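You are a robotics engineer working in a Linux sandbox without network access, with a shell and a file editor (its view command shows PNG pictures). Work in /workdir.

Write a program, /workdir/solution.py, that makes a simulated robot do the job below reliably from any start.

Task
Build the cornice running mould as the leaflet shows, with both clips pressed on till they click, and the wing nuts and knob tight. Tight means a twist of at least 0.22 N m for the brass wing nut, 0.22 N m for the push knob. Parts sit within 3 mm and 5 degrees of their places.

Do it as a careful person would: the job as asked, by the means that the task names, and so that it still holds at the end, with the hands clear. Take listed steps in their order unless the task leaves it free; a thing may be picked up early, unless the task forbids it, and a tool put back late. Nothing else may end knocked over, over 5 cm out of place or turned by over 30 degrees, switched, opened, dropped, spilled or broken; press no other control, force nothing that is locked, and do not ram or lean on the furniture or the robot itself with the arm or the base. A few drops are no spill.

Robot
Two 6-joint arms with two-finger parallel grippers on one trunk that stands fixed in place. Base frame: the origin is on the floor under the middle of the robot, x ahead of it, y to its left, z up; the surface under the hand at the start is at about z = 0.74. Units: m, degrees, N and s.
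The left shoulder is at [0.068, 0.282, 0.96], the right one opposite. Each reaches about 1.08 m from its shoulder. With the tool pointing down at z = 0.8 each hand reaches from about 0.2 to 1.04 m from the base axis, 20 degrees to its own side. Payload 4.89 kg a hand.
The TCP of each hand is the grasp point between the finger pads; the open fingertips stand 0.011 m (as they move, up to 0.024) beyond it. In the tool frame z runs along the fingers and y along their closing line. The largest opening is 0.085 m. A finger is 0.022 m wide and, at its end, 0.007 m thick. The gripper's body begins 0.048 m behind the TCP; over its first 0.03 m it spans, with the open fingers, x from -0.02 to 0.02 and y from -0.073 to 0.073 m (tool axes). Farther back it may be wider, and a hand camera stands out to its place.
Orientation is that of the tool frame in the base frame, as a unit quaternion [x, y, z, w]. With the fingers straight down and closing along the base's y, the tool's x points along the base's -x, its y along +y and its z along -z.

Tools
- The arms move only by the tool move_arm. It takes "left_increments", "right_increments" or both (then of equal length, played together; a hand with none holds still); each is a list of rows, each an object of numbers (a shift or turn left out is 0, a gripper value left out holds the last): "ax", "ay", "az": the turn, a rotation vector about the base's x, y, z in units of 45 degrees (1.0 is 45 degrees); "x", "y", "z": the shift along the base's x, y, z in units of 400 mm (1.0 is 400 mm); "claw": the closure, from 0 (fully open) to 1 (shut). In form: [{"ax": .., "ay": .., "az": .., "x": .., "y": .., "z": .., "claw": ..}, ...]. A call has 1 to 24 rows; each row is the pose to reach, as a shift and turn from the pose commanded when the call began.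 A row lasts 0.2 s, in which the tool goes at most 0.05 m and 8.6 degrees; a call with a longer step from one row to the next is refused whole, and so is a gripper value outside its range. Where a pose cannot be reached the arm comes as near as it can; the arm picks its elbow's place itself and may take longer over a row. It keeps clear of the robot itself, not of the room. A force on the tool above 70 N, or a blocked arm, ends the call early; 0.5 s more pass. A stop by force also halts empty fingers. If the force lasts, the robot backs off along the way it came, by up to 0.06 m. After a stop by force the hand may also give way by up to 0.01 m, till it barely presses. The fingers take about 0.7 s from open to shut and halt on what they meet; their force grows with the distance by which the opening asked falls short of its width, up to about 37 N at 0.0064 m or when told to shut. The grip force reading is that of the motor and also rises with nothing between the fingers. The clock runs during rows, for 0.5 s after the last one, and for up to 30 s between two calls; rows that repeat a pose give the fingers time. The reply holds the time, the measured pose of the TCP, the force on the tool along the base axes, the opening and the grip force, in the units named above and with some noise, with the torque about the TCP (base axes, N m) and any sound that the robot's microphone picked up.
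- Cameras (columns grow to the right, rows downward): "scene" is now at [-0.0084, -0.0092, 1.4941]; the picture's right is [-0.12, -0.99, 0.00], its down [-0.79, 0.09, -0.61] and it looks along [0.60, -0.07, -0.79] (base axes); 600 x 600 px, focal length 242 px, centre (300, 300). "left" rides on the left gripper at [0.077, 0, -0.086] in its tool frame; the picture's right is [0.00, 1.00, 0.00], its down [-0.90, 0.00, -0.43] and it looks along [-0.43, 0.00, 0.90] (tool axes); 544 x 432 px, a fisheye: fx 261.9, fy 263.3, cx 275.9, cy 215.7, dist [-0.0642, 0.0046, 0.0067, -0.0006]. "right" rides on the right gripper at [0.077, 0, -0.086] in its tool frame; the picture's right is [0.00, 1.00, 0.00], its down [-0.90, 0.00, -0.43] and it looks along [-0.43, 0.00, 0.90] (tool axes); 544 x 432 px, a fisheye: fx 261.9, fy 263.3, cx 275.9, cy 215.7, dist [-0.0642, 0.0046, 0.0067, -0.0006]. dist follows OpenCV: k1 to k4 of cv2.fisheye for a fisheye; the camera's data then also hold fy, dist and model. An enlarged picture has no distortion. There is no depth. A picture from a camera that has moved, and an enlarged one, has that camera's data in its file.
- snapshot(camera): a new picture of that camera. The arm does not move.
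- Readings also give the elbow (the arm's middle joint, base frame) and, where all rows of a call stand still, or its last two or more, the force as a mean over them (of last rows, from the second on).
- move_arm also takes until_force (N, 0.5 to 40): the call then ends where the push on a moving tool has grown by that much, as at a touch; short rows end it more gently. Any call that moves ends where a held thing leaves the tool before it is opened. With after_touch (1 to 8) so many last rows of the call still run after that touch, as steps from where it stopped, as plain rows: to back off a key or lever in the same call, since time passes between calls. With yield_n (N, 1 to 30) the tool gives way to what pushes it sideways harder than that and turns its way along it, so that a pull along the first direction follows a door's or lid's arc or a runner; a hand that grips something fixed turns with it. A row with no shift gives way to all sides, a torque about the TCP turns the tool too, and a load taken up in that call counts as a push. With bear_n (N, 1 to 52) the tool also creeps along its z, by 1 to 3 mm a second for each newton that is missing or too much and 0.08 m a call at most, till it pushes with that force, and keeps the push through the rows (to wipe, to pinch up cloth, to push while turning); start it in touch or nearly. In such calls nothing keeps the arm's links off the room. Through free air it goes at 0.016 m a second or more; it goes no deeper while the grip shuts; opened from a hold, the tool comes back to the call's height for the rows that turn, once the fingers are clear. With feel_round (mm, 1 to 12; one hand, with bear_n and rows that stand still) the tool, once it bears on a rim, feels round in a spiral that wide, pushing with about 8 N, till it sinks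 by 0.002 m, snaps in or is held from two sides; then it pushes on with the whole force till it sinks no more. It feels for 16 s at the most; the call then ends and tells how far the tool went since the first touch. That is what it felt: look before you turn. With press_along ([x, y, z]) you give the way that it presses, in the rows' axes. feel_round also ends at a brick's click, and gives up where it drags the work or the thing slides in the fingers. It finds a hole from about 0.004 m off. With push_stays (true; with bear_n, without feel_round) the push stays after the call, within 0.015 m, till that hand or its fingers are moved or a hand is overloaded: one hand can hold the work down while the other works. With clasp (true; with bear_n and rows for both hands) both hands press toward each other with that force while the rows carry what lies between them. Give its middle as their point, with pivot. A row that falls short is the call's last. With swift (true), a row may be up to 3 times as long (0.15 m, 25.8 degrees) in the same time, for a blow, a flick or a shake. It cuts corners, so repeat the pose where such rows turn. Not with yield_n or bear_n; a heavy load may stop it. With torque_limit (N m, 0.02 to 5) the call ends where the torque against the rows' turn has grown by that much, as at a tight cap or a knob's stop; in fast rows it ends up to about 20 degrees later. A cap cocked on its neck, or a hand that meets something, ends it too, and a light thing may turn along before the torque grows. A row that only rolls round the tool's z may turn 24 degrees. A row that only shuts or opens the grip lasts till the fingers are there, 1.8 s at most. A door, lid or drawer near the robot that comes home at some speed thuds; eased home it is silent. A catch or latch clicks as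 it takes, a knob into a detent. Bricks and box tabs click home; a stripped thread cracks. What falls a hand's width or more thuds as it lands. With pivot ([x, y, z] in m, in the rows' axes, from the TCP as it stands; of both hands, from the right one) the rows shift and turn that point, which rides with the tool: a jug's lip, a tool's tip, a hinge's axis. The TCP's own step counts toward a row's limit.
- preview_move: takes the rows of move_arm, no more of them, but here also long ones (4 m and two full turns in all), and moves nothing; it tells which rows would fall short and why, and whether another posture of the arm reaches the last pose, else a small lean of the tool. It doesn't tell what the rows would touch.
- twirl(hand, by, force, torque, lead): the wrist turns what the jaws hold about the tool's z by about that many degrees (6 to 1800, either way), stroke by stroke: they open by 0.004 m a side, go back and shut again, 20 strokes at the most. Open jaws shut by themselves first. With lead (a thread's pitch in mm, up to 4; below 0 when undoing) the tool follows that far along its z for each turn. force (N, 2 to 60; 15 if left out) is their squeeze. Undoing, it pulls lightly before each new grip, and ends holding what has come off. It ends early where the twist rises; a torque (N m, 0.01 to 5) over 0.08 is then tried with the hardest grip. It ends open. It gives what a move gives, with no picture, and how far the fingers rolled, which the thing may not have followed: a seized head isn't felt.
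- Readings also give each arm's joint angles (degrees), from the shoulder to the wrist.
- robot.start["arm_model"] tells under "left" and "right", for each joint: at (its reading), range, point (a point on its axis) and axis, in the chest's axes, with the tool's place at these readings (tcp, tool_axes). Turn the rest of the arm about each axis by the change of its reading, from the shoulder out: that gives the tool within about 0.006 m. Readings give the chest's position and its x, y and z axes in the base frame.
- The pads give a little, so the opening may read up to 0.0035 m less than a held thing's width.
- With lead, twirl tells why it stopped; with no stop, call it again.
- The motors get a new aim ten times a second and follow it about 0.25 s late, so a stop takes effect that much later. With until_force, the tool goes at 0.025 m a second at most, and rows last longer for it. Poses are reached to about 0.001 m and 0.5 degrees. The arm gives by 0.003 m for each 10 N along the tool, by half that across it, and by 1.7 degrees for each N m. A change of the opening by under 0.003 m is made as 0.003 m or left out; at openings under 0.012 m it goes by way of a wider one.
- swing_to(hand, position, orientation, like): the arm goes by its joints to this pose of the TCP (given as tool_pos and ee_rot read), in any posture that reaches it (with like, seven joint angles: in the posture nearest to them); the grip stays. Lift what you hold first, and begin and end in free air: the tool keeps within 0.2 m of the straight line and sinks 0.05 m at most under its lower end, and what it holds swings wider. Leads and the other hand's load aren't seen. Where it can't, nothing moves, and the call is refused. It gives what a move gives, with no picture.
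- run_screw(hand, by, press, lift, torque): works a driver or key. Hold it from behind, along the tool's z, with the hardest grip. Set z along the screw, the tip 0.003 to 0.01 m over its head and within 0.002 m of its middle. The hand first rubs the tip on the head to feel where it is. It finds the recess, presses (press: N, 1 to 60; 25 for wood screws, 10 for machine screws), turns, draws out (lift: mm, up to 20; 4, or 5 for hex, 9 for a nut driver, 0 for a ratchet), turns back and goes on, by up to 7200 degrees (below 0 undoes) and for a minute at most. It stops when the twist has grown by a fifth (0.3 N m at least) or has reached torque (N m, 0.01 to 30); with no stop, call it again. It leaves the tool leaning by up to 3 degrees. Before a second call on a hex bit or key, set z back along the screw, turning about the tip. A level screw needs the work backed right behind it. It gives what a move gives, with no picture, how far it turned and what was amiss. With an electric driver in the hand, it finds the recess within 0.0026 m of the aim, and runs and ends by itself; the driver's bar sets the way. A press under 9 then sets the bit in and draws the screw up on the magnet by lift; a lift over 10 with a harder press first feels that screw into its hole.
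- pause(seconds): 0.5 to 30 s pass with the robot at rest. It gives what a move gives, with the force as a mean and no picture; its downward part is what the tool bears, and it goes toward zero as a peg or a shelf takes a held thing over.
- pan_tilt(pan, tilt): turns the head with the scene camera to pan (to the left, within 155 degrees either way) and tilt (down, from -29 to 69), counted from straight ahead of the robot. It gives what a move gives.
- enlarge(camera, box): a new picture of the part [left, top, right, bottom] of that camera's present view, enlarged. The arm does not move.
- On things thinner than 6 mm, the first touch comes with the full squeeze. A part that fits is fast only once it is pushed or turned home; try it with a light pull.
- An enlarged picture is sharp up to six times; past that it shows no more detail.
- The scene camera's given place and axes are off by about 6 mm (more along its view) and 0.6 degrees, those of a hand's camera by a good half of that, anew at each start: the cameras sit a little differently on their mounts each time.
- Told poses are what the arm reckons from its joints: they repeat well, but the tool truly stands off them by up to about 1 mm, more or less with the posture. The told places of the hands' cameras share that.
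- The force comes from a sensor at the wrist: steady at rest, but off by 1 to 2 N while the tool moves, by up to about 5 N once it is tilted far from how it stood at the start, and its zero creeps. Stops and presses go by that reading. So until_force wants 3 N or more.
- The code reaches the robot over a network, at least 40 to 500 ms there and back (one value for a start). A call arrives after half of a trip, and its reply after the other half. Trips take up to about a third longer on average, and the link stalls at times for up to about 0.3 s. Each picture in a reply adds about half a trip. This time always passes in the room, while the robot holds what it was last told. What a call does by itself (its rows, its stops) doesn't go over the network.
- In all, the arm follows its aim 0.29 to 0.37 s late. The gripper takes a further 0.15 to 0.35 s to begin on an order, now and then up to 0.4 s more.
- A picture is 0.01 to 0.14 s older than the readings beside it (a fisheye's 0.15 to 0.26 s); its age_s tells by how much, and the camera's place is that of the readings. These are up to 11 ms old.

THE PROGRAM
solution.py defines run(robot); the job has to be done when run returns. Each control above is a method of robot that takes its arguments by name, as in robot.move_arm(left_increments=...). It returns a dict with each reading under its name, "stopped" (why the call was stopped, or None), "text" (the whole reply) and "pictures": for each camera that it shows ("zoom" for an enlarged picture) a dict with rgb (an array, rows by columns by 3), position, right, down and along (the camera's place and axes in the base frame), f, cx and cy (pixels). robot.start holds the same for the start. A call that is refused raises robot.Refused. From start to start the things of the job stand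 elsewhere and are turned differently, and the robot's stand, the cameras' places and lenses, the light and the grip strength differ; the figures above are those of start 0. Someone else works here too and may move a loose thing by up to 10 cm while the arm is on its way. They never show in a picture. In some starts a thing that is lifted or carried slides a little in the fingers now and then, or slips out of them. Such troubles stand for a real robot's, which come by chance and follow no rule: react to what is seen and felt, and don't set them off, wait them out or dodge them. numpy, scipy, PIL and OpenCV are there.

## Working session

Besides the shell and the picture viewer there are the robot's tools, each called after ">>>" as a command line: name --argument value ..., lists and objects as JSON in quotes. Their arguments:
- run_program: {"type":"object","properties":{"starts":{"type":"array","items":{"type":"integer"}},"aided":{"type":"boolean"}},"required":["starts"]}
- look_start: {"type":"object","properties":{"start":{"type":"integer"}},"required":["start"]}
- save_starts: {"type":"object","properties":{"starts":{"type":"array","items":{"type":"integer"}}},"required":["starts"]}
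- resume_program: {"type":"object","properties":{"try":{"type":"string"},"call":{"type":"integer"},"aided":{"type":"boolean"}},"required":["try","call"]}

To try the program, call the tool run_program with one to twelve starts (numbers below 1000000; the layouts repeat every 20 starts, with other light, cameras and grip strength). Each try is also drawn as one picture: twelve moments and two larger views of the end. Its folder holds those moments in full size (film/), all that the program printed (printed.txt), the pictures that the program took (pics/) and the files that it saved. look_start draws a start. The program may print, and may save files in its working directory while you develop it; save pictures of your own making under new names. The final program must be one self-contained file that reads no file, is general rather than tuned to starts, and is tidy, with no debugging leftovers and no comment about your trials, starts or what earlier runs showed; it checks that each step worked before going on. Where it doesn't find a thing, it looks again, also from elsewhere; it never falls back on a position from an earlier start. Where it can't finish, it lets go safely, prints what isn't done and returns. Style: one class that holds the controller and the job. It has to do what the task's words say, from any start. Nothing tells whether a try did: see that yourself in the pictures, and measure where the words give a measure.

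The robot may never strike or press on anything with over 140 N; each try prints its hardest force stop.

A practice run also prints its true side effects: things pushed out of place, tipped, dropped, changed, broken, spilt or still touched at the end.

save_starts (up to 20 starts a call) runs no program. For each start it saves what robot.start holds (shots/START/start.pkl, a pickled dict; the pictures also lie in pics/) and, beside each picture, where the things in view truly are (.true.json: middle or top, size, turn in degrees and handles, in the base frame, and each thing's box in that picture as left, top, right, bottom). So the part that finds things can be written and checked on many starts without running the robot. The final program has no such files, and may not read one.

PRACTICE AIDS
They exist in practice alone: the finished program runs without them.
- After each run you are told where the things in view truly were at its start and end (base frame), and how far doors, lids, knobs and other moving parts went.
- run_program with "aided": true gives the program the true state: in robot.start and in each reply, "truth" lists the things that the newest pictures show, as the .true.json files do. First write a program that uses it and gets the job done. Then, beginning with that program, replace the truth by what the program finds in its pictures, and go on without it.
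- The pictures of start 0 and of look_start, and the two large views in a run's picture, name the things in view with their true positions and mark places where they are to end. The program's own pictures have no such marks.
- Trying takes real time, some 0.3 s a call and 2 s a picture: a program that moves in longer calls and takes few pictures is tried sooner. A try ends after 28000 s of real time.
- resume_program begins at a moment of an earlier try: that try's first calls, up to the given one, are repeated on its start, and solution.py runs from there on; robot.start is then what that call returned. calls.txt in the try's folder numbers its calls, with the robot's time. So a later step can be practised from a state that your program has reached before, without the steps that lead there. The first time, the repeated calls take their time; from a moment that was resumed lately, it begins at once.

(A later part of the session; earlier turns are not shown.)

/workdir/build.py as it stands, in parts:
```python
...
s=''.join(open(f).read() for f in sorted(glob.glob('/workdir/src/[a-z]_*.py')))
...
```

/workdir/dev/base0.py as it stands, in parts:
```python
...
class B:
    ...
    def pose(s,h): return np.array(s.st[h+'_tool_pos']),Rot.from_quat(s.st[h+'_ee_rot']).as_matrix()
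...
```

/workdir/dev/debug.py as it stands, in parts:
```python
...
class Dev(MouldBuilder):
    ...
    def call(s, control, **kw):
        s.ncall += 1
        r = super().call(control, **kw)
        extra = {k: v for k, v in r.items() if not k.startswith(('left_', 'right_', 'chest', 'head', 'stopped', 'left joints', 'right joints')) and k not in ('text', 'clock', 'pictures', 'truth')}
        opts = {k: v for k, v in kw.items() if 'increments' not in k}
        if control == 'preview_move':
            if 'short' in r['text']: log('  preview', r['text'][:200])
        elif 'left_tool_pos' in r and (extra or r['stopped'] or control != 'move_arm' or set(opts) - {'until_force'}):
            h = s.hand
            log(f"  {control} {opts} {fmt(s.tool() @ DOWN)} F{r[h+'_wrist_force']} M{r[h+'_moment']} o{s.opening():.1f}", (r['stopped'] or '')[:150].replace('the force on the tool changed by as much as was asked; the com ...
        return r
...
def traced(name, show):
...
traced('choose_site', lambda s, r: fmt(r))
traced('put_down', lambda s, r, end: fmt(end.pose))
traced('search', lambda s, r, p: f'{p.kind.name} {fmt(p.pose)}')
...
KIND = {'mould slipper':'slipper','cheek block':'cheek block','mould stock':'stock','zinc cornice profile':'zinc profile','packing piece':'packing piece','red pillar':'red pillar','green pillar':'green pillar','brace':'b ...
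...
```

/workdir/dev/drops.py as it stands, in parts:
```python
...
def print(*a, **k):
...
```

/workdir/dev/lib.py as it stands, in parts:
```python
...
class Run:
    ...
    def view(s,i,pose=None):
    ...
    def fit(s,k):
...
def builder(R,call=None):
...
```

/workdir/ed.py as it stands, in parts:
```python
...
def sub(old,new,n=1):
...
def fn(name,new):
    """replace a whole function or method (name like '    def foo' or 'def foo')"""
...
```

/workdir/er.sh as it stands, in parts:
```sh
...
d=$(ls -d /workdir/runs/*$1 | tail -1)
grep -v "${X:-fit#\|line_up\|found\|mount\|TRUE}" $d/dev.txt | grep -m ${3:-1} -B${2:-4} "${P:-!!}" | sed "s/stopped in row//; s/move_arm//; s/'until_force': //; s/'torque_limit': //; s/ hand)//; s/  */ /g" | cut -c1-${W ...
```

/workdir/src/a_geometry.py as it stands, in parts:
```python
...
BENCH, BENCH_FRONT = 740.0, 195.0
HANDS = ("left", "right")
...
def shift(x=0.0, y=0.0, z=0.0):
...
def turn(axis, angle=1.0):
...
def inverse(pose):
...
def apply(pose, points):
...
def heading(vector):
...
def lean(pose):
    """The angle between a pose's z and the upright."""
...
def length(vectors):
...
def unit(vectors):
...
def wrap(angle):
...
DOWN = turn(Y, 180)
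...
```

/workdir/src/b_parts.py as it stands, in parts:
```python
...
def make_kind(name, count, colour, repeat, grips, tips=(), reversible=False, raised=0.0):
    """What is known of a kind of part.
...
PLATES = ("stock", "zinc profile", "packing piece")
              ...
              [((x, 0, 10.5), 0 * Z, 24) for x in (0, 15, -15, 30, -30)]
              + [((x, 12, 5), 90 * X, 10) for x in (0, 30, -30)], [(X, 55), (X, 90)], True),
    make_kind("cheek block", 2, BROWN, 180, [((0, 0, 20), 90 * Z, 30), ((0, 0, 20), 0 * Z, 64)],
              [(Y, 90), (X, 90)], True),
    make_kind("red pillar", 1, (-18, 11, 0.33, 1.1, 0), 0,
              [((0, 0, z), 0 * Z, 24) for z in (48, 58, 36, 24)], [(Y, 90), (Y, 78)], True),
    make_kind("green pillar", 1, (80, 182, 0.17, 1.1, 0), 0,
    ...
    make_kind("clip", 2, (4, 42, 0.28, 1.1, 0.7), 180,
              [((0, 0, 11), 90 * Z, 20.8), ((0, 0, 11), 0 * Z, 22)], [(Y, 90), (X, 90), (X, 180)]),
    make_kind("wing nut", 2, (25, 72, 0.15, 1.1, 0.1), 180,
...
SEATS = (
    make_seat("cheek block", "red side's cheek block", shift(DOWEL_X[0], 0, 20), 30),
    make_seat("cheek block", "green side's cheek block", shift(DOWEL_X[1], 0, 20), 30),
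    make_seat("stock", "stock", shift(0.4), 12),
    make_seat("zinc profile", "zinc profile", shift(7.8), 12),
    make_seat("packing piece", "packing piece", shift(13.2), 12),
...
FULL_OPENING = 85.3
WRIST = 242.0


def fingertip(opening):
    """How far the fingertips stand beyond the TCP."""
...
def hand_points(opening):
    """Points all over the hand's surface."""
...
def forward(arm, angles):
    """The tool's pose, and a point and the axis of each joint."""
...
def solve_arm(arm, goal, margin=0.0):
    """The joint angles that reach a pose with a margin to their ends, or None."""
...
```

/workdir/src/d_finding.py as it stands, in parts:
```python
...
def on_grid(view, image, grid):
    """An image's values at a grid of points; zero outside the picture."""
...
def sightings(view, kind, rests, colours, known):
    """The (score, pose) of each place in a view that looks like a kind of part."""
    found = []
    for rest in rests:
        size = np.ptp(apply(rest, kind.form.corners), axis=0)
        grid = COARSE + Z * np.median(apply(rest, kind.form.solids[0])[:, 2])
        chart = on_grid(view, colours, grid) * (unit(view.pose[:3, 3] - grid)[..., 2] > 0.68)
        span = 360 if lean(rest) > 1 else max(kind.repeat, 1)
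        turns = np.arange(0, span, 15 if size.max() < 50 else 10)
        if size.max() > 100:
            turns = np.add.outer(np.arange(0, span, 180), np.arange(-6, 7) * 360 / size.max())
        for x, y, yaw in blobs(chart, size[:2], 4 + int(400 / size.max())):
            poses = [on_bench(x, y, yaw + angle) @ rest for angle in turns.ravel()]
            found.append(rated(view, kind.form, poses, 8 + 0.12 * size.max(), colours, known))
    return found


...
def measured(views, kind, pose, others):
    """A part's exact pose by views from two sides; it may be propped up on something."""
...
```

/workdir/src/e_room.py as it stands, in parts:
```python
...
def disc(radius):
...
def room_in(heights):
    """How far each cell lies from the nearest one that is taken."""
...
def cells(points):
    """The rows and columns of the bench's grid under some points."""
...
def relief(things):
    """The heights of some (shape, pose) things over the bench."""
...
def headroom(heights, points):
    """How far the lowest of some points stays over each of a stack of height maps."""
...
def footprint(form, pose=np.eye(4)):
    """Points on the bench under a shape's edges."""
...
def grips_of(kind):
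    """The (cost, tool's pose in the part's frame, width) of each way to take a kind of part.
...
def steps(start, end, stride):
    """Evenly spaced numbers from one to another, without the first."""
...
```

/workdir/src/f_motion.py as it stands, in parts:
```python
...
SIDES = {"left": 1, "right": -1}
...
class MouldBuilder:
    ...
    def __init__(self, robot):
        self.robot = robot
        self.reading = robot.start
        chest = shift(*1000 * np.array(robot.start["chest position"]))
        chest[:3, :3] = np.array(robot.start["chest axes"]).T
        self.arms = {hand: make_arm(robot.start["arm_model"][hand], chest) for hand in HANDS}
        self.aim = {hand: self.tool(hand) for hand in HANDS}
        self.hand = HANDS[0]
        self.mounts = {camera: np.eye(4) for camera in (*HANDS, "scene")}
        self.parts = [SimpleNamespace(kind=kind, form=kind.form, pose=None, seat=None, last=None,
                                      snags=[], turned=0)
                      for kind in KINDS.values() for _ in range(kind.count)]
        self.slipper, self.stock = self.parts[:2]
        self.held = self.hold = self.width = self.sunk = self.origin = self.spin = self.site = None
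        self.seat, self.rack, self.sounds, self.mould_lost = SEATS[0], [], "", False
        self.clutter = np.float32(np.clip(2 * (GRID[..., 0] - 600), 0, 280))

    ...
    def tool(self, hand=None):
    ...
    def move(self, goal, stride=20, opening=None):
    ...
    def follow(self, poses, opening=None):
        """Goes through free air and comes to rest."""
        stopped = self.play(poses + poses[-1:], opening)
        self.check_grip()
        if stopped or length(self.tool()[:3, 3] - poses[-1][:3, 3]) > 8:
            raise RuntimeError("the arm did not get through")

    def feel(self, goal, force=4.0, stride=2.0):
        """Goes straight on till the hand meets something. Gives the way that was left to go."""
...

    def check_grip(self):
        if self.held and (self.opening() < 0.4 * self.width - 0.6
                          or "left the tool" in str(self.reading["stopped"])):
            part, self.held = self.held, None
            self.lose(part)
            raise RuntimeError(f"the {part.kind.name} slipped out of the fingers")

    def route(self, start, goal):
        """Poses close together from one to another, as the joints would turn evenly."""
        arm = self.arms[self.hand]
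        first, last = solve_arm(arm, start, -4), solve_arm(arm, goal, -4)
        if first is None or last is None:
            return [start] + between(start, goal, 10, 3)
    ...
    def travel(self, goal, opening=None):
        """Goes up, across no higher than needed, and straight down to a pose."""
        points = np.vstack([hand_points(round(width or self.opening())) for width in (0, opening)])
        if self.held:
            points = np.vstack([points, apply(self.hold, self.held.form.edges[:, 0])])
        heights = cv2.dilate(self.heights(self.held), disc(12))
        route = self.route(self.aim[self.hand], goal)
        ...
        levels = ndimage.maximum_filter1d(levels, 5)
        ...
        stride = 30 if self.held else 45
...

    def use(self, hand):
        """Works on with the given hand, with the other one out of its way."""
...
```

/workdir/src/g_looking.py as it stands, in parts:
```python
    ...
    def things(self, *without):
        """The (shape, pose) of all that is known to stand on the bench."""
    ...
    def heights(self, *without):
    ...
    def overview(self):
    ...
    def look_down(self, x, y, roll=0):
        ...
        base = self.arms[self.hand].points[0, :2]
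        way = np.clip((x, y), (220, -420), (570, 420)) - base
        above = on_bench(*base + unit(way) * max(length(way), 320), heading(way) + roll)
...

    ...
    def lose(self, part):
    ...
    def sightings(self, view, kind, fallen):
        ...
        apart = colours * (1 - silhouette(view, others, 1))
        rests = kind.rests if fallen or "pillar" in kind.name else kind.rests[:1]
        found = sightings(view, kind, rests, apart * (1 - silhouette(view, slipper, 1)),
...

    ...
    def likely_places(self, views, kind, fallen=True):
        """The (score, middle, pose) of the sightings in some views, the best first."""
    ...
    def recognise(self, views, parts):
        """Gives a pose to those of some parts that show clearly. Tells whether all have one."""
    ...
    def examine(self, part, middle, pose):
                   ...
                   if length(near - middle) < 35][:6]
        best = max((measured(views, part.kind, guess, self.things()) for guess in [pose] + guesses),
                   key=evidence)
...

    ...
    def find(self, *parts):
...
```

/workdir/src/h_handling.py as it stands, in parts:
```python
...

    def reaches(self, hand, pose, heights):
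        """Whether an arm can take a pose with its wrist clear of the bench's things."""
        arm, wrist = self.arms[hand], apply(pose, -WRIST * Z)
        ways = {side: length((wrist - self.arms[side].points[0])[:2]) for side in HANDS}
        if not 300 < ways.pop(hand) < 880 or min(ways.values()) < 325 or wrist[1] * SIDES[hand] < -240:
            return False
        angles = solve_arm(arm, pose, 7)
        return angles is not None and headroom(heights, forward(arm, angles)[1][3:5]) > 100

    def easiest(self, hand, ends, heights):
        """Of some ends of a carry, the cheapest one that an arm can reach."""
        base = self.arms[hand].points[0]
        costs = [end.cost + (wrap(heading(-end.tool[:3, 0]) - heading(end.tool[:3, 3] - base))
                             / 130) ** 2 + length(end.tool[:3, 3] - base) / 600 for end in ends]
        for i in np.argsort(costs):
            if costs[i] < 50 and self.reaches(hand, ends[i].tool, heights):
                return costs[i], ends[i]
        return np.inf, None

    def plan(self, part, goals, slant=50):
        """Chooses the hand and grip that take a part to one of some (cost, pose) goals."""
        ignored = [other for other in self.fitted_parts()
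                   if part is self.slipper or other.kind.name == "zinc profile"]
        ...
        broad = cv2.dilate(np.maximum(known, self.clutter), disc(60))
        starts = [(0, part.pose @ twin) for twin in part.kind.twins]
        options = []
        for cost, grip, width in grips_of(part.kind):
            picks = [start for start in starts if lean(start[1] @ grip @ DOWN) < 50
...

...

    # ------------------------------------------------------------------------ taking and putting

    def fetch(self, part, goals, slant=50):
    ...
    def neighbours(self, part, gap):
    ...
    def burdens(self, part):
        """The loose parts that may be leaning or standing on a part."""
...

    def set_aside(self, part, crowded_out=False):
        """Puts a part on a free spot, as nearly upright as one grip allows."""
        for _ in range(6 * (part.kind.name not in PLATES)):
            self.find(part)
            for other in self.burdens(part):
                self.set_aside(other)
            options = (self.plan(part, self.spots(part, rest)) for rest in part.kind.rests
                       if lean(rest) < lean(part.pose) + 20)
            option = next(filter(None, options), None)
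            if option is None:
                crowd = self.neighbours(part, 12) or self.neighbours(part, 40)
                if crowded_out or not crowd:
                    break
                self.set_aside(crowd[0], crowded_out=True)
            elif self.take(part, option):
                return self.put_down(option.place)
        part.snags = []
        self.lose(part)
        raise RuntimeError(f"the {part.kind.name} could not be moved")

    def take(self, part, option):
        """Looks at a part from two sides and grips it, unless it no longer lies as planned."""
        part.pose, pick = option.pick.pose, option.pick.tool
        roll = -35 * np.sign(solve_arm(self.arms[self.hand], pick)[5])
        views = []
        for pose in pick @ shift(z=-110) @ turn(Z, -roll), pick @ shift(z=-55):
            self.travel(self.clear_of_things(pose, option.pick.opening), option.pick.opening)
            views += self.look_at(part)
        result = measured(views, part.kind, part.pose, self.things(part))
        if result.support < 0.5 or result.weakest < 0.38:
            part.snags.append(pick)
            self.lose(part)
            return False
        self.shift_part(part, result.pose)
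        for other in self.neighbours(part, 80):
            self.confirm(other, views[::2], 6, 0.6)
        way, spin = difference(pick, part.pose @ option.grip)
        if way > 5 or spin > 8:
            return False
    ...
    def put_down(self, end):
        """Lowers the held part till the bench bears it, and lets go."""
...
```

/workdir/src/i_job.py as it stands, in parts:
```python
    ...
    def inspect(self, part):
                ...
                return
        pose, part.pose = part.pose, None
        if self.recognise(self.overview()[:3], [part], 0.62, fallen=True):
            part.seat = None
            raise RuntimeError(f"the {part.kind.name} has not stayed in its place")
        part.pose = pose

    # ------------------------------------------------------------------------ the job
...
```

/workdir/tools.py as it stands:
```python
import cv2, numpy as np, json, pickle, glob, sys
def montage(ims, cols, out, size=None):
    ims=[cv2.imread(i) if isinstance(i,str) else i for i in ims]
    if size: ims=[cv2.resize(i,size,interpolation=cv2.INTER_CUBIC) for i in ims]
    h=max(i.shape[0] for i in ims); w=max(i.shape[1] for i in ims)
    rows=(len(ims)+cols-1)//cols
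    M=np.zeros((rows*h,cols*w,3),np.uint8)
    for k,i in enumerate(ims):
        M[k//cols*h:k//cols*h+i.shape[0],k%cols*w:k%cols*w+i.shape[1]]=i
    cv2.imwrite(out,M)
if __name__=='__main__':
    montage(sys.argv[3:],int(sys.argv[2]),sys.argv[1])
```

```bash
cd /workdir; d=runs/021_start47; grep -v "line_up\|found\|mount\|move_arm\|confirm" $d/dev.txt | sed -n '/DROP clip/,$p' | head -48 | sed 's/  */ /g; s/measured//' | cut -c1-140
```

```text
[299 562s] DROP clip 10 11 (460.0,182.1,24.9 y-0.2 l0.1)
[302 566s] TRUTH [0.605, 0.156, 0.751] -38.0 0
[302 566s] TRUTH [0.483, 0.199, 0.751] -78.0 90
[302 566s] TRUTH [0.605, 0.156, 0.751] -38.0 0
[302 566s] TRUTH [0.483, 0.199, 0.751] -78.0 90
[302 566s] !! put_down the clip slipped out of the fingers o0.0
[302 566s] Setback: the clip slipped out of the fingers.
[304 571s] STEP inner clip
[313 588s] fit#153  clip s0.77/0.62 n578 d[0.2 1. 1.2] r[ 3.2 0.3 -0.3]
[313 588s] fit#154  clip s0.77/0.64 n578 d[-0. 0. 0.] r[ 0.1 0.1 -0.1]
[313 588s] fit#155  clip s0.73/0.56 n578 d[-0. -0.1 0. ] r[ 0. -0. -0.1]
[313 588s] fit#156  clip s0.76/0.63 n582 d[ 0.2 -0.1 1.1] r[-1.4 0.3 -1.3]
[313 588s] fit#157  clip s0.76/0.63 n582 d[-0. -0. -0.] r[ 0. -0.1 -0. ]
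[313 588s] fit#158  clip s0.73/0.57 n578 d[ 0.1 -0. 0. ] r[-0. 0. 0.1]
[313 588s] fit#159  clip s0.77/0.63 n576 d[-0.2 0.4 1.4] r[ 0.5 -0.6 -0.2]
[313 588s] fit#160  clip s0.77/0.63 n578 d[-0. -0. -0.1] r[ 0. -0.1 -0.1]
[313 588s] fit#161  clip s0.73/0.57 n578 d[-0. -0.1 0. ] r[ 0. -0. -0.2]
[313 588s] fit#162  clip s0.71/0.58 n548 d[0. 0.5 1.4] r[ 0.2 1. -0.3]
[313 588s] fit#163  clip s0.71/0.58 n548 d[0. 0. 0.] r[0. 0. 0.]
[313 588s] fit#164  clip s0.66/0.52 n536 d[ 0.1 -0. 0. ] r[ 0. -0. -0.2]
[313 588s] fit#165  clip s0.65/0.50 n490 d[ 0.2 -0.2 0.9] r[-1. 0.3 -1.2]
[313 588s] fit#166  clip s0.65/0.50 n490 d[ 0. -0. -0.] r[-0.3 -0.1 -0.1]
[313 588s] fit#167  clip s0.63/0.39 n464 d[ 0.2 -0.2 0. ] r[-0. -0. -0.2]
[313 588s] fit#168  clip s0.72/0.60 n434 d[-0.2 0.1 1.5] r[ 0.2 0. -0.7]
[313 588s] fit#169  clip s0.71/0.60 n436 d[-0. -0. 0.] r[-0. 0. -0.]
[313 588s] fit#170  clip s0.67/0.58 n438 d[-0. -0. 0.] r[-0. -0. -0.1]
[313 588s] fit#171  clip s0.70/0.57 n536 d[0.3 0. 1.4] r[-2.1 1.5 -0.9]
[313 588s] fit#172  clip s0.71/0.58 n548 d[-0. -0. 0.] r[-0.1 0.4 0.1]
[313 588s] fit#173  clip s0.67/0.52 n536 d[ 0.1 -0. 0. ] r[-0. 0. -0.2]
[313 588s] examine clip (492.7,200.4,10.7 y-77.7 l89.7) -> (492.9,201.3,10.8 y101.7 l90.0)
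[313 588s] search clip (492.9,201.3,10.8 y101.7 l90.0)
[313 588s] plan clip (492.9,201.3,10.8 y101.7 l90.0) -> None
[313 588s] plan clip (492.9,201.3,10.8 y101.7 l90.0) -> None
[313 588s] plan clip (492.9,201.3,10.8 y101.7 l90.0) -> None
[315 588s] plan clip (492.9,201.3,10.8 y101.7 l90.0) -> left c7.2 w20.8 o30 (477.4,198.1,28.7 y11.7 l15.0) (455.0,182.0,28.7 y-0.0 l15.0)
[321 613s] fit#174  clip s0.80/0.74 n584 d[-0.3 -0.1 1.3] r[ 0.4 -1.5 0.1]
[321 613s] fit#175  clip s0.80/0.74 n588 d[-0.1 -0. 0.1] r[ 0.1 -0.2 0.1]
[321 613s] fit#176  clip s0.77/0.67 n584 d[ 0.9 -0. 0. ] r[ 0. -0. -0.3]
[325 624s] take clip True o21.3
[327 626s] fit#179 watch_hold clip s0.77/0.77 n52 d[-0.9 0.1 -0. ] r[ 0. 0. -0.1]
[327 626s] fit#180 watch_hold clip s0.80/0.80 n54 d[-0. 0. 0.1] r[ 0. 0.3 -0. ]
[331 634s] put_down (470.8,182.0,10.8 y-90.0 l90.0)
[331 634s] plan clip (470.8,182.0,10.8 y-90.0 l90.0) -> None
[331 634s] plan clip (470.8,182.0,10.8 y-90.0 l90.0) -> None
[331 634s] plan clip (470.8,182.0,10.8 y-90.0 l90.0) -> None
[333 634s] plan clip (470.8,182.0,10.8 y-90.0 l90.0) -> left c3.9 w20.8 o43 (459.8,182.0,26.1 y-0.0 l0.0) (459.8,182.0,26.1 y-0.0 l0.0)
[340 643s] fit#181  clip s0.76/0.69 n618 d[-0.5 -0.1 -0.1] r[-0. -0.3 -0.1]
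[340 643s] fit#182  clip s0.76/0.69 n618 d[ 0. -0. -0.] r[ 0.1 0.1 -0. ]
```

```bash
cd /workdir; d=runs/021_start45; grep -v "fit#\|line_up\|found\|mount\|move_arm\|confirm" $d/dev.txt | grep -n "DROP brace" ; grep -v "fit#\|line_up\|found\|mount\|move_arm\|confirm" $d/dev.txt | awk '/DROP brace/{n++} n>=2' | head -22 | sed 's/  */ /g; s/measured//' | cut -c1-140; ls $d/film | head -20 | paste -s
```

```text
85:[445 820s] DROP brace 15 18 (450.9,-7.7,138.9 y-62.5 l0.3)
116:[556 1024s] DROP brace 10 14 (428.3,-143.7,138.9 y-147.6 l0.2)
[556 1024s] DROP brace 10 14 (428.3,-143.7,138.9 y-147.6 l0.2)
[559 1029s] TRUTH [0.433, -0.024, 0.83] -75.0 0
[559 1029s] TRUTH [0.415, -0.153, 0.793] -164.0 31
[559 1029s] TRUTH [0.433, -0.024, 0.83] -75.0 0
[559 1029s] TRUTH [0.415, -0.153, 0.793] -164.0 31
[559 1029s] !! enter the brace slipped out of the fingers o0.0
[559 1029s] Setback: the brace slipped out of the fingers.
[561 1034s] STEP green side's brace
[590 1106s] examine brace (181.1,-112.2,0.0 y90.5 l0.0) -> None
[601 1138s] examine brace (181.1,-50.3,10.3 y-89.0 l61.2) -> (179.4,-54.9,-3.6 y90.4 l8.4)
[601 1138s] search brace (179.4,-54.9,-3.6 y90.4 l8.4)
[601 1138s] plan brace (179.4,-54.9,-3.6 y90.4 l8.4) -> None
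[601 1138s] plan brace (179.4,-54.9,-3.6 y90.4 l8.4) -> None
[601 1138s] !! set_aside the brace could not be moved (220.0,-50.3,170.3 y-26.3 l0.1) 
[601 1138s] Setback: the brace could not be moved.
[603 1152s] STEP green side's brace
[612 1172s] examine brace (179.5,-249.1,0.0 y90.4 l0.0) -> None
[618 1188s] examine brace (179.5,-196.1,0.0 y90.3 l0.0) -> None
[624 1203s] examine brace (179.1,-146.2,0.0 y90.2 l0.0) -> None
[630 1220s] examine brace (179.6,-301.8,0.0 y90.4 l0.0) -> None
[660 1305s] examine brace (181.1,-46.3,10.4 y-89.0 l63.1) -> (179.7,-74.6,-3.2 y90.3 l8.9)
[660 1305s] search brace (179.7,-74.6,-3.2 y90.3 l8.9)
00_0s.png	01_68s.png	02_146s.png	03_294s.png	04_444s.png	05_677s.png	06_916s.png	07_1045s.png	08_1236s.png	09_1572s.png	10_1856s.png	11_2093s.png
```

```bash
cd /workdir; cat > dev/t14.py <<'E'
exec(open('/workdir/dev/lib.py').read())
R=Run('021_start45')
ids=[i for i,v in enumerate(R.V) if 561<v[5]<586]
print([(i,R.V[i][1],R.V[i][5]) for i in ids])
ims=[cv2.resize((255*(R.view(i).rgb[...,::-1].clip(0,255)/255)**.7).astype('u1'),(500,400)) for i in (ids[0],ids[3],ids[6])]
cv2.imwrite('tmp/a.png',np.hstack(ims))
E
python3 dev/t14.py
```

```text
[(183, 'right', 563), (184, 'scene', 566), (185, 'scene', 567), (186, 'scene', 568), (187, 'scene', 569), (188, 'right', 572), (189, 'right', 574), (190, 'right', 576), (191, 'right', 578), (192, 'left', 581), (193, 'left', 583)]
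```

View /workdir/tmp/a.png

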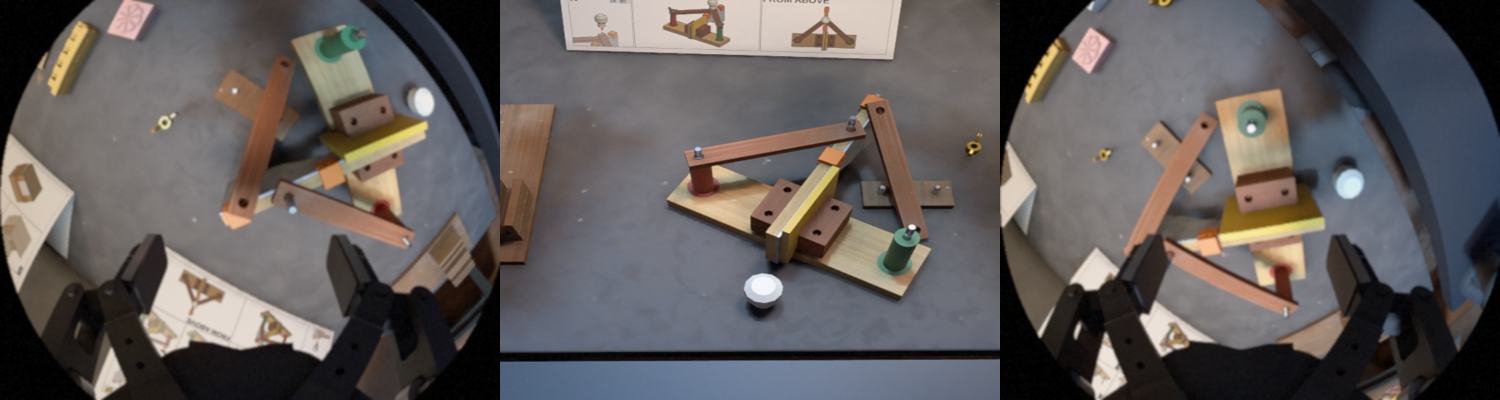

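```bash
cd /workdir; cat ed.py; sed -n '/^def make_kind/,/^KINDS/p' src/b_parts.py
```

```text
import glob
def sub(old,new,n=1):
    hits=[f for f in sorted(glob.glob('/workdir/src/[a-z]_*.py'))+['/workdir/dev/debug.py'] if old in open(f).read()]
    assert len(hits)==1,(hits,old[:60]); s=open(hits[0]).read(); assert n==0 or s.count(old)==n,(s.count(old),old[:60])
    open(hits[0],'w').write(s.replace(old,new))
def fn(name,new):
    """replace a whole function or method (name like '    def foo' or 'def foo')"""
    import re
    ind=len(name)-len(name.lstrip())
    for f in sorted(glob.glob('/workdir/src/[a-z]_*.py')):
        L=open(f).read().split('\n')
        for i,l in enumerate(L):
            if l.startswith(name+'('):
                j=i+1
                while j<len(L) and (not L[j].strip() or len(L[j])-len(L[j].lstrip())>ind): j+=1
                if new.strip():
                    while not L[j-1].strip(): j-=1
                    L[i:j]=new.strip('\n').split('\n')
                else: L[i:j]=[]
                open(f,'w').write('\n'.join(L)); return
    raise KeyError(name)
def make_kind(name, count, colour, repeat, grips, tips=(), reversible=False, raised=0.0):
    """What is known of a kind of part.

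    colour gives the ranges of its hue and saturation and its least brightness against the
    bench; it looks the same when turned by repeat. Each grip is a point between the pads, the
    rotation vector that takes y to their closing line, and the width. tips are the turns with
    which it may lie.
    """
    form = SHAPES[name]
    rests = [turn(*tip) @ shift(*-form.middle) for tip in ((Z, 0), *tips)]
    rests = [shift(z=-apply(rest, form.corners)[:, 2].min()) @ rest for rest in rests]
    rests[0] = shift(z=raised) @ rests[0]
    spins = [turn(Z, angle) for angle in range(0, 360, repeat or 30)]
    flip = shift(*form.middle) @ turn(X, 180) @ shift(*-form.middle)
    return SimpleNamespace(name=name, form=form, count=count, colour=colour, repeat=repeat,
                           grips=grips, rests=rests, spins=spins,
                           twins=spins + [flip @ spin for spin in spins] * reversible)


WOOD, BROWN = (18, 75, 0.08, 0.85, 0.9), (-8, 27, 0.22, 1.1, 0)
FLAT = ((Y, 90), (Y, -90))
PLATES = ("stock", "zinc profile", "packing piece")
KINDS = {kind.name: kind for kind in (
```

```bash
cd /workdir; cat > tmp/e.py <<'E'
from ed import *
sub('''def make_kind(name, count, colour, repeat, grips, tips=(), reversible=False, raised=0.0):''','''def make_kind(name, count, colour, repeat, grips, tips=(), props=(), reversible=False, raised=0.0):''')
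sub('''    which it may lie.
''','''    which it may lie on the bench, props those with which it may lean on something.
''')
sub("for tip in ((Z, 0), *tips)]","for tip in ((Z, 0), *tips, *props)]")
sub("grips=grips, rests=rests, spins=spins,","grips=grips, rests=rests[:1 + len(tips)], lies=rests, spins=spins,")
sub('''for x in (0, 30, -30)], [(X, 55), (X, 90)], True),''','''for x in (0, 30, -30)],
              [(X, 90)], [(X, 55), (Y, 15), (Y, 30), (Y, 45)], True),''')
sub("[(Y, 90), (X, 90)], True),","[(Y, 90), (X, 90)], [(Y, 25), (X, 25)], True),")
sub("[(Y, 90), (Y, 78)], True)","[(Y, 90)], [(Y, 78)], True)",2)
sub('''[((0, 0, 11), 90 * Z, 20.8), ((0, 0, 11), 0 * Z, 22)], [(Y, 90), (X, 90), (X, 180)]),''','''[((0, 0, 11), 90 * Z, 20.8), ((0, 0, 11), 0 * Z, 22), ((0, 0, 11), 90 * X, 22)],
              [(Y, 90), (X, 90), (X, 180)]),''')
sub('''rests = kind.rests if fallen or''','''rests = kind.lies if fallen or''')
sub('''        chart = on_grid(view, colours, grid) * (unit(view.pose[:3, 3] - grid)[..., 2] > 0.68)
''','''        steep = unit(view.pose[:3, 3] - grid)[..., 2] > 0.68
        chart = on_grid(view, colours, grid) * steep * (grid[..., 0] > BENCH_FRONT)
''')
sub('''        self.seat, self.rack, self.sounds, self.mould_lost = SEATS[0], [], "", False
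''','''        self.seat, self.rack, self.balks, self.sounds, self.mould_lost = SEATS[0], [], [], "", False
''')
sub('''            raise RuntimeError("the arm did not get through")''','''            self.balks.append((self.hand, poses[-1][:2, 3]))
            raise RuntimeError("the arm did not get through")''')
fn("    def check_grip",'''
    def check_grip(self):
        part, opening = self.held, self.opening()
        if part and (opening < min(self.width - 2, 2)
                     or "left the tool" in str(self.reading["stopped"])):
            self.held = None
            self.lose(part)
            raise RuntimeError(f"the {part.kind.name} slipped out of the fingers")
        if part and abs(opening - self.width) > 5:
            self.width = opening
            raise RuntimeError(f"the {part.kind.name} has turned in the fingers")
''')
fn("    def reaches",'''
    def reaches(self, hand, pose, heights):
        """Whether an arm can take a pose with its wrist clear of the robot and all things."""
        arm, wrist = self.arms[hand], apply(pose, -WRIST * Z)[:2]
        ways = {side: length(wrist - self.arms[side].points[0, :2]) for side in HANDS}
        if (not 300 < ways.pop(hand) < 880 or min(ways.values()) < 325
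                or length(wrist) < TRUNK or wrist[1] * SIDES[hand] < -240):
            return False
        angles = solve_arm(arm, pose, 7)
        return angles is not None and headroom(heights, forward(arm, angles)[1][3:5]) > 100
''')
fn("    def easiest",'''
    def easiest(self, hand, ends, heights):
        """Of some ends of a carry, the cheapest one that an arm can reach, with its cost."""
        def cost(end):
            way = end.tool[:3, 3] - self.arms[hand].points[0]
            roll = wrap(heading(-end.tool[:3, 0]) - heading(way))
            balks = sum(side == hand and length(end.tool[:2, 3] - place) < 30
                        for side, place in self.balks)
            return end.cost + (roll / 130) ** 2 + length(way) / 600 + 2 * balks

        return next(((cost(end), end) for end in sorted(ends, key=cost)
                     if end.cost < 50 and self.reaches(hand, end.tool, heights)), (np.inf, None))
''')
sub("WRIST = 242.0\n","WRIST = 242.0  # from the TCP back to the wrist's last bend\nTRUNK = 242.0  # how near the wrist may come to the trunk's axis\n")
sub('''    def plan(self, part, goals, slant=50):
        """Chooses the hand and grip that take a part to one of some (cost, pose) goals."""''','''    def plan(self, part, goals, slant=50, starts=None):
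        """Chooses the hand and grip that take a part to one of some (cost, pose) goals.

        It starts from where it lies, or from the best of some (cost, pose) starts.
        """''')
sub('''        starts = [(0, part.pose @ twin) for twin in part.kind.twins]
''','''        starts = [(cost, pose @ twin) for cost, pose in starts or [(0, part.pose)]
                  for twin in part.kind.twins]
''')
sub('''    # ------------------------------------------------------------------------ taking and putting
''','''    def stages(self, part):
        """Goals for a part: upright spots first, then those from which one grip leads on."""
        onward = self.spots(part, part.kind.rests[0])
        yield onward
        for rest in part.kind.rests[1:]:
            if lean(rest) < lean(part.pose) + 20:
                spots = self.spots(part, rest)
                option = spots and self.plan(part, onward, starts=spots)
                best = [(0, option.pick.pose)] if option else []
                onward = onward + best
                yield best + [(cost + 10, pose) for cost, pose in spots]

    # ------------------------------------------------------------------------ taking and putting
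''')
sub('''            options = (self.plan(part, self.spots(part, rest)) for rest in part.kind.rests
                       if lean(rest) < lean(part.pose) + 20)
''','''            options = (self.plan(part, goals) for goals in self.stages(part))
''')
sub("way = np.clip((x, y), (220, -420), (570, 420)) - base","way = np.clip((x, y), (TRUNK, -420), (570, 420)) - base")
sub('''        pose, part.pose = part.pose, None
        if self.recognise(self.overview()[:3], [part], 0.62, fallen=True):
            part.seat = None
            raise RuntimeError(f"the {part.kind.name} has not stayed in its place")
        part.pose = pose
''','''        place = apply(part.pose, part.form.middle)
        if any(score > 0.62 and length(middle - place) > 15
               for score, middle, _ in self.likely_places(self.overview()[:3], part.kind)):
            self.lose(part)
            raise RuntimeError(f"the {part.kind.name} has not stayed in its place")
''')
sub("k not in ('text', 'clock', 'pictures', 'truth')","k not in ('text', 'clock', 'pictures', 'truth', 'stops so far')")
E
PYTHONPATH=. python3 tmp/e.py; cat > dev/t15.py <<'E'
exec(open('/workdir/dev/lib.py').read())
def fmt(p): return 'None' if p is None else f"({p[0,3]:.0f},{p[1,3]:.0f},{p[2,3]-BENCH:.0f} y{heading(p[:3,0]):.0f} l{lean(p):.0f})"
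for name,call in (('021_start43',306),('021_start52',268),('021_start47',304)):
    R=Run(name); m=builder(R,call)
    part=[p for p in m.parts if p.kind.name=='clip' and p.pose is None][0]
    F=[k for k,f in enumerate(R.F) if f['name']=='clip' and call<R.V[f['views'][0][0]][5]<call+12]
    f=R.fit(F[2]); part.pose=measured(f.views,part.kind,f.pose,f.others).pose
    for step in range(3):
        t=time.time()
        o=next(filter(None,(m.plan(part,g) for g in m.stages(part))),None)
        print(name,fmt(part.pose),o and (o.hand,round(o.cost,1),o.width,fmt(o.pick.tool@DOWN),fmt(o.place.tool@DOWN),fmt(o.place.pose)),round(time.time()-t,1))
        if not o or lean(o.place.pose)<5: break
        part.pose=o.place.pose
E
python3 dev/t15.py
```

```text
021_start43 (355,68,10 y71 l90) None 3.1
021_start52 (400,39,10 y19 l90) None 3.1
021_start47 (493,201,11 y-78 l90) ('left', np.float64(4.0), 22, '(482,199,26 y-78 l0)', '(390,140,26 y-0 l0)', '(390,151,11 y180 l90)') 3.1
021_start47 (390,151,11 y180 l90) ('left', np.float64(9.2), 20.8, '(390,124,26 y-90 l45)', '(375,154,26 y-0 l45)', '(390,154,0 y-90 l0)') 0.4
```

```bash
cd /workdir; cat > tmp/e.py <<'E'
from ed import *
sub("def plan(self, part, goals, slant=50, starts=None):","def plan(self, part, goals, slant=50, starts=None, grips=None):")
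sub("for cost, grip, width in grips_of(part.kind):","for cost, grip, width in grips or grips_of(part.kind):")
fn("    def set_aside",'''
    def set_aside(self, part, crowded_out=False):
        """Puts a part on a free spot, as nearly upright as one grip allows."""
        for _ in range(6 * (part.kind.name not in PLATES)):
            self.find(part)
            for other in self.burdens(part):
                self.set_aside(other)
            options = (self.plan(part, goals) for goals in self.stages(part))
            option = next(filter(None, options), None)
            crowd = self.neighbours(part, 12) or self.neighbours(part, 40)
            if option is None and crowd and not crowded_out:
                self.set_aside(crowd[0], crowded_out=True)
            elif option is None:
                self.drag_out(part)
            elif self.take(part, option):
                return self.put_down(option.place)
        part.pose, part.snags = None, []
        raise RuntimeError(f"the {part.kind.name} could not be moved")

    def drag_out(self, part):
        """Draws a part that no grip gets at into the open, under the shut fingertips."""
        corners, outline = apply(part.pose, part.form.corners), footprint(part.form, part.pose)
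        room = room_in(self.heights(part) > max(corners[:, 2].min() - BENCH, 0) + 0.5)
        goals = [(sum(20 / (3 + room[cells(outline + way * share)].min())
                      for share in steps(0, 1, 0.25)), shift(*way) @ part.pose)
                 for way in (60 * turn(Z, angle)[:3, 0] for angle in range(0, 360, 15))]
        top = shift(*corners[:, :2].mean(0), corners[:, 2].max() + fingertip(0))
        option = self.plan(part, goals, grips=[
            (0, inverse(part.pose) @ top @ turn(Z, yaw) @ DOWN, 0) for yaw in range(0, 360, 15)])
        if option:
            way = shift(*option.place.pose[:3, 3] - part.pose[:3, 3])
            self.travel(shift(z=25) @ option.pick.tool, 0)
            if self.feel(shift(z=-10) @ option.pick.tool, 4, 1.3) > 1:
                self.feel(way @ self.aim[self.hand], 12, 4)
            self.move(shift(z=40) @ self.aim[self.hand])
        part.snags = []
        self.lose(part)
''')
sub("points = np.vstack([hand_points(round(width or self.opening())) for width in (0, opening)])","widths = self.opening(), self.opening() if opening is None else opening\n        points = np.vstack([hand_points(round(width)) for width in widths])")
sub("traced('put_down',","traced('drag_out', lambda s, r, p: p.kind.name)\ntraced('put_down',")
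E
PYTHONPATH=. python3 tmp/e.py; cat > dev/x_drag.py <<'E'
def truth_of(s, part, near):
    T = [t for t in s.robot.snapshot(camera=s.hand)['truth'] + s.robot.snapshot(camera='scene')['truth'] if KIND.get(t['name']) == part.kind.name]
    t = min(T, key=lambda t: length(1000 * np.array(t['centre']) - near)); return t['centre'], t['yaw'], t['tilt']
def _set_out(s):
    s.site = s.slipper.pose
    for name in 'clip', 'wing nut', 'knob', 'cheek block', 'brace':
        part = [p for p in s.parts if p.kind.name == name][0]; near = part.pose[:3, 3]
        a = truth_of(s, part, near); s.drag_out(part); print(name, a, truth_of(s, part, near)); s.find(part)
    raise KeyboardInterrupt
Dev.set_out = _set_out
E
python3 build.py extra=dev/x_drag.py
```

```text
(no output)
```

>>> run_program --starts '[23]' --aided true

```text
start 23: the program ran to its end; ended at 323 s after 125 calls; force stops 0; side effects: none; picture: runs/022_start23/film.png
truly, at the start (base frame, m): mould slipper middle [0.287, 0.119, 0.8], turned -104.0 degrees; cheek block middle [0.457, 0.197, 0.76], turned -121.0 degrees; cheek block middle [0.474, -0.331, 0.76], turned 71.0 degrees; mould stock middle [0.435, 0.31, 0.811], turned -90.0 degrees; zinc cornice profile middle [0.435, 0.37, 0.794], turned -90.0 degrees; packing piece middle [0.37, 0.43, 0.805], turned -90.0 degrees; red pillar middle [0.553, -0.037, 0.772], turned 168.0 degrees; brace middle [0.46, -0.167, 0.745], turned 79.0 degrees; green pillar middle [0.581, -0.235, 0.777], turned 167.0 degrees; brace middle [0.571, -0.189, 0.745], turned -121.0 degrees; saddle clip middle [0.609, 0.194, 0.751], turned -68.0 degrees; saddle clip middle [0.524, 0.124, 0.751], turned -152.0 degrees; brass wing nut middle [0.314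, -0.137, 0.75], turned 91.0 degrees; brass wing nut middle [0.456, 0.093, 0.75], turned 143.0 degrees; push knob middle [0.295, -0.272, 0.763], turned -159.0 degrees; cornice middle [0.47, -0.41, 0.757], turned -6.0 degrees
truly, at the end (base frame, m): mould slipper middle [0.287, 0.119, 0.8], turned -104.0 degrees; cheek block middle [0.457, 0.197, 0.76], turned -121.0 degrees; cheek block middle [0.477, -0.331, 0.76], turned 71.0 degrees; mould stock middle [0.435, 0.31, 0.811], turned -90.0 degrees; zinc cornice profile middle [0.435, 0.37, 0.794], turned -90.0 degrees; packing piece middle [0.37, 0.43, 0.805], turned -90.0 degrees; red pillar middle [0.553, -0.037, 0.772], turned 168.0 degrees; brace middle [0.461, -0.164, 0.745], turned 79.0 degrees; green pillar middle [0.581, -0.235, 0.777], turned 167.0 degrees; brace middle [0.571, -0.189, 0.745], turned -121.0 degrees; saddle clip middle [0.604, 0.195, 0.751], turned -68.0 degrees; saddle clip middle [0.524, 0.124, 0.751], turned -152.0 degrees; brass wing nut middle [0.314, -0.137, 0.75], turned 92.0 degrees; brass wing nut middle [0.456, 0.093, 0.75], turned 143.0 degrees; push knob middle [0.295, -0.272, 0.763], turned -159.0 degrees; rosette middle [0.385, -0.33, 0.751], turned -84.0 degrees
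clip ([0.609, 0.194, 0.751], -68.0, 0) ([0.604, 0.195, 0.751], -68.0, 0)
wing nut ([0.314, -0.137, 0.75], 91.0, 0) ([0.314, -0.137, 0.75], 92.0, 0)
knob ([0.295, -0.272, 0.763], -159.0, 0) ([0.295, -0.272, 0.763], -159.0, 0)
cheek block ([0.474, -0.331, 0.76], 71.0, 0) ([0.477, -0.331, 0.76], 71.0, 0)
brace ([0.46, -0.167, 0.745], 79.0, 0) ([0.461, -0.164, 0.745], 79.0, 0)
JUDGE red side's cheek block [-95.4 146.1 -20. ] y-17 t0; green side's cheek block [-149.6  146.1  -20. ] y-17 t0
```

```bash
cd /workdir; grep "until_force\|plan\|search" runs/022_start23/dev.txt | sed 's/stopped in row//; s/move_arm//; s/until_force//; s/ hand)//; s/  */ /g' | cut -c1-170 | head -22
```

```text
[36 108s] plan clip (608.9,194.7,0.0 y17.8 l0.0) -> left c3.6 w0 o22 (608.9,194.7,45.6 y-30.0 l0.0) (550.9,210.2,45.6 y-30.0 l0.0)
[38 117s] {'': 4} (608.8,194.9,46.5 y-29.9 l0.2) F[-0.3, 0.3, 1.0] M[-0.05, -0.02, 0.03] o0.0 22 (left: touch 
[49 142s] search clip (604.1,194.8,0.0 y-68.8 l0.0)
[52 166s] plan wing nut (314.3,-138.1,0.0 y-89.1 l0.0) -> right c2.8 w0 o22 (314.3,-138.1,44.0 y45.0 l0.0) (254.3,-138.1,44.0 y45.0 l0.0)
[55 179s] {'': 4} (314.0,-138.3,38.0 y44.7 l0.0) F[0.6, -0.1, -0.3] M[0.03, 0.1, 0.0] o0.0 4 (right: touch 
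[66 202s] search wing nut (313.3,-136.9,0.0 y91.8 l0.0)
[66 202s] plan knob (295.9,-273.2,0.0 y18.1 l0.0) -> None
[74 228s] search knob (294.9,-272.8,0.0 y-9.3 l0.0)
[76 228s] plan cheek block (476.4,-331.9,0.0 y71.2 l0.0) -> right c4.4 w0 o22 (476.4,-331.9,64.0 y15.0 l0.0) (536.4,-331.9,64.0 y15.0 l0.0)
[78 245s] {'': 4} (476.6,-331.9,64.0 y15.1 l0.1) F[-0.3, 0.2, 0.6] M[-0.01, 0.04, 0.01] o0.0 21 (right: touch 
[89 268s] search cheek block (476.8,-330.7,0.0 y71.6 l0.0)
[91 268s] plan brace (461.1,-167.7,0.0 y79.4 l0.0) -> right c6.8 w0 o22 (461.1,-167.7,34.0 y0.0 l0.0) (491.1,-115.7,34.0 y0.0 l0.0)
[93 288s] {'': 4} (461.0,-167.4,33.8 y0.3 l0.3) F[0.7, 0.1, -0.3] M[0.0, 0.11, 0.0] o0.0 22 (right: touch 
[104 312s] search brace (461.4,-164.5,0.0 y79.4 l0.0)
```

```bash
cd /workdir; cat > tmp/e.py <<'E'
from ed import *
sub('''                self.feel(way @ self.aim[self.hand], 12, 4)
''','''                self.move(shift(z=-2) @ self.aim[self.hand])
                self.feel(way @ self.aim[self.hand], 12, 4)
''')
E
PYTHONPATH=. python3 tmp/e.py; python3 build.py extra=dev/x_drag.py
```

```text
(no output)
```

>>> run_program --starts '[23]' --aided true

```text
start 23: the program ran to its end; ended at 323 s after 129 calls; force stops 0; side effects: none; picture: runs/023_start23/film.png
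truly, at the start (base frame, m): mould slipper middle [0.287, 0.119, 0.8], turned -104.0 degrees; cheek block middle [0.457, 0.197, 0.76], turned -121.0 degrees; cheek block middle [0.474, -0.331, 0.76], turned 71.0 degrees; mould stock middle [0.435, 0.31, 0.811], turned -90.0 degrees; zinc cornice profile middle [0.435, 0.37, 0.794], turned -90.0 degrees; packing piece middle [0.37, 0.43, 0.805], turned -90.0 degrees; red pillar middle [0.553, -0.037, 0.772], turned 168.0 degrees; brace middle [0.46, -0.167, 0.745], turned 79.0 degrees; green pillar middle [0.581, -0.235, 0.777], turned 167.0 degrees; brace middle [0.571, -0.189, 0.745], turned -121.0 degrees; saddle clip middle [0.609, 0.194, 0.751], turned -68.0 degrees; saddle clip middle [0.524, 0.124, 0.751], turned -152.0 degrees; brass wing nut middle [0.314, -0.137, 0.75], turned 91.0 degrees; brass wing nut middle [0.456, 0.093, 0.75], turned 143.0 degrees; push knob middle [0.295, -0.272, 0.763], turned -159.0 degrees; cornice middle [0.47, -0.41, 0.757], turned -6.0 degrees
truly, at the end (base frame, m): mould slipper middle [0.287, 0.119, 0.8], turned -104.0 degrees; cheek block middle [0.457, 0.197, 0.76], turned -121.0 degrees; cheek block middle [0.48, -0.33, 0.76], turned 71.0 degrees; mould stock middle [0.435, 0.31, 0.811], turned -90.0 degrees; zinc cornice profile middle [0.435, 0.37, 0.794], turned -90.0 degrees; packing piece middle [0.37, 0.43, 0.805], turned -90.0 degrees; red pillar middle [0.553, -0.037, 0.772], turned 168.0 degrees; brace middle [0.467, -0.156, 0.745], turned 79.0 degrees; green pillar middle [0.581, -0.235, 0.777], turned 167.0 degrees; brace middle [0.571, -0.189, 0.745], turned -121.0 degrees; saddle clip middle [0.56, 0.208, 0.751], turned -68.0 degrees; saddle clip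 middle [0.524, 0.124, 0.751], turned -152.0 degrees; brass wing nut middle [0.301, -0.135, 0.75], turned 107.0 degrees; brass wing nut middle [0.456, 0.093, 0.75], turned 143.0 degrees; push knob middle [0.295, -0.272, 0.763], turned -159.0 degrees; rosette middle [0.385, -0.33, 0.751], turned -84.0 degrees
clip ([0.609, 0.194, 0.751], -68.0, 0) ([0.56, 0.208, 0.751], -68.0, 0)
wing nut ([0.314, -0.137, 0.75], 91.0, 0) ([0.301, -0.135, 0.75], 107.0, 0)
knob ([0.295, -0.272, 0.763], -159.0, 0) ([0.295, -0.272, 0.763], -159.0, 0)
cheek block ([0.474, -0.331, 0.76], 71.0, 0) ([0.48, -0.33, 0.76], 71.0, 0)
brace ([0.46, -0.167, 0.745], 79.0, 0) ([0.467, -0.156, 0.745], 79.0, 0)
JUDGE red side's cheek block [-95.4 146.1 -20. ] y-17 t0; green side's cheek block [-149.6  146.1  -20. ] y-17 t0
```

```bash
cd /workdir; cat > tmp/e.py <<'E'
from ed import *
sub("def plan(self, part, goals, slant=50, starts=None, grips=None):","def plan(self, part, goals, slant=50, starts=None):")
sub("for cost, grip, width in grips or grips_of(part.kind):","for cost, grip, width in grips_of(part.kind):")
fn("    def drag_out",'''
    def shove(self, part):
        """Pushes a part that no grip gets at into the open, with the shut fingertips."""
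        corners, outline = apply(part.pose, part.form.corners), footprint(part.form, part.pose)
        middle, floor = apply(part.pose, part.form.middle), max(corners[:, 2].min(), BENCH)
        heights, ends = cv2.dilate(self.heights(part), disc(2)), []
        room = room_in(heights > floor - BENCH + 0.5)
        for angle, yaw in itertools.product(range(0, 360, 15), range(0, 360, 30)):
            way = turn(Z, angle)[:3, 0]
            behind = middle + way * (((corners - middle) @ way).min() - 15)
            tool = shift(*behind[:2], floor + 3 + fingertip(0)) @ turn(Z, angle + yaw) @ DOWN
            cost = sum(20 / (3 + room[cells(outline + way * far)].min())
                       + 100 * (headroom(heights, apply(tool, hand_points(0)) + way * far) < 0)
                       for far in range(0, 46, 15))
            ends.append(SimpleNamespace(cost=cost + (yaw % 180 != 90), tool=tool, way=45 * way))
        choices = {hand: self.easiest(hand, ends, heights) for hand in HANDS}
        self.use(min(HANDS, key=lambda hand: choices[hand][0]))
        end = choices[self.hand][1]
        if end:
            self.travel(shift(z=30) @ end.tool, 0)
            if self.feel(end.tool, 4, 3) < 3:
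                self.feel(shift(*end.way) @ end.tool, 4, 4)
            self.move(shift(z=40) @ self.aim[self.hand])
        part.snags = []
        self.lose(part)
''')
sub("self.drag_out(part)","self.shove(part)")
sub("traced('drag_out'","traced('shove'")
E
PYTHONPATH=. python3 tmp/e.py; cat >> dev/t15.py <<'E'
    m.travel=lambda g,o=None:print(' travel',m.hand,fmt(g@DOWN)); m.feel=lambda g,*a:print(' feel',fmt(g@DOWN)) or 0; m.move=lambda *a:0
    t=time.time(); m.shove(part); print(time.time()-t)
E
python3 dev/t15.py
```

```text
021_start43 (355,68,10 y71 l90) None 2.7
0.1308434009552002
021_start52 (400,39,10 y19 l90) None 2.7
0.12814021110534668
021_start47 (493,201,11 y-78 l90) ('left', np.float64(4.0), 22, '(482,199,26 y-78 l0)', '(390,140,26 y-0 l0)', '(390,151,11 y180 l90)') 2.8
021_start47 (390,151,11 y180 l90) ('left', np.float64(9.2), 20.8, '(390,124,26 y-90 l45)', '(375,154,26 y-0 l45)', '(390,154,0 y-90 l0)') 0.3
 travel left (415,140,57 y-90 l0)
 feel (415,140,27 y-90 l0)
 feel (370,140,27 y-90 l0)
0.1273665428161621
```

```bash
cd /workdir; cat > dev/t16.py <<'E'
exec(open('/workdir/dev/lib.py').read())
ims=[]
for name,call in (('021_start43',306),('021_start52',268)):
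    R=Run(name); m=builder(R,call)
    part=[p for p in m.parts if p.kind.name=='clip' and p.pose is None][0]
    F=[k for k,f in enumerate(R.F) if f['name']=='clip' and call<R.V[f['views'][0][0]][5]<call+12]
    f=R.fit(F[2]); part.pose=measured(f.views,part.kind,f.pose,f.others).pose
    i,j=cells(part.pose[:3,3]); k=relief(m.things())
    im=np.dstack([k*2+40*(k>0),k*2+40*(k>0),m.clutter*2]).clip(0,255).astype('u1')[max(i-80,0):i+80,j-80:j+80][::-1,::-1]
    ims+=[cv2.resize(im,(360,360),interpolation=0),cv2.resize(f.views[0].rgb[...,::-1].clip(0,255).astype('u1'),(450,360))]
cv2.imwrite('tmp/a.png',np.hstack(ims))
E
python3 dev/t16.py
```

```text
(no output)
```

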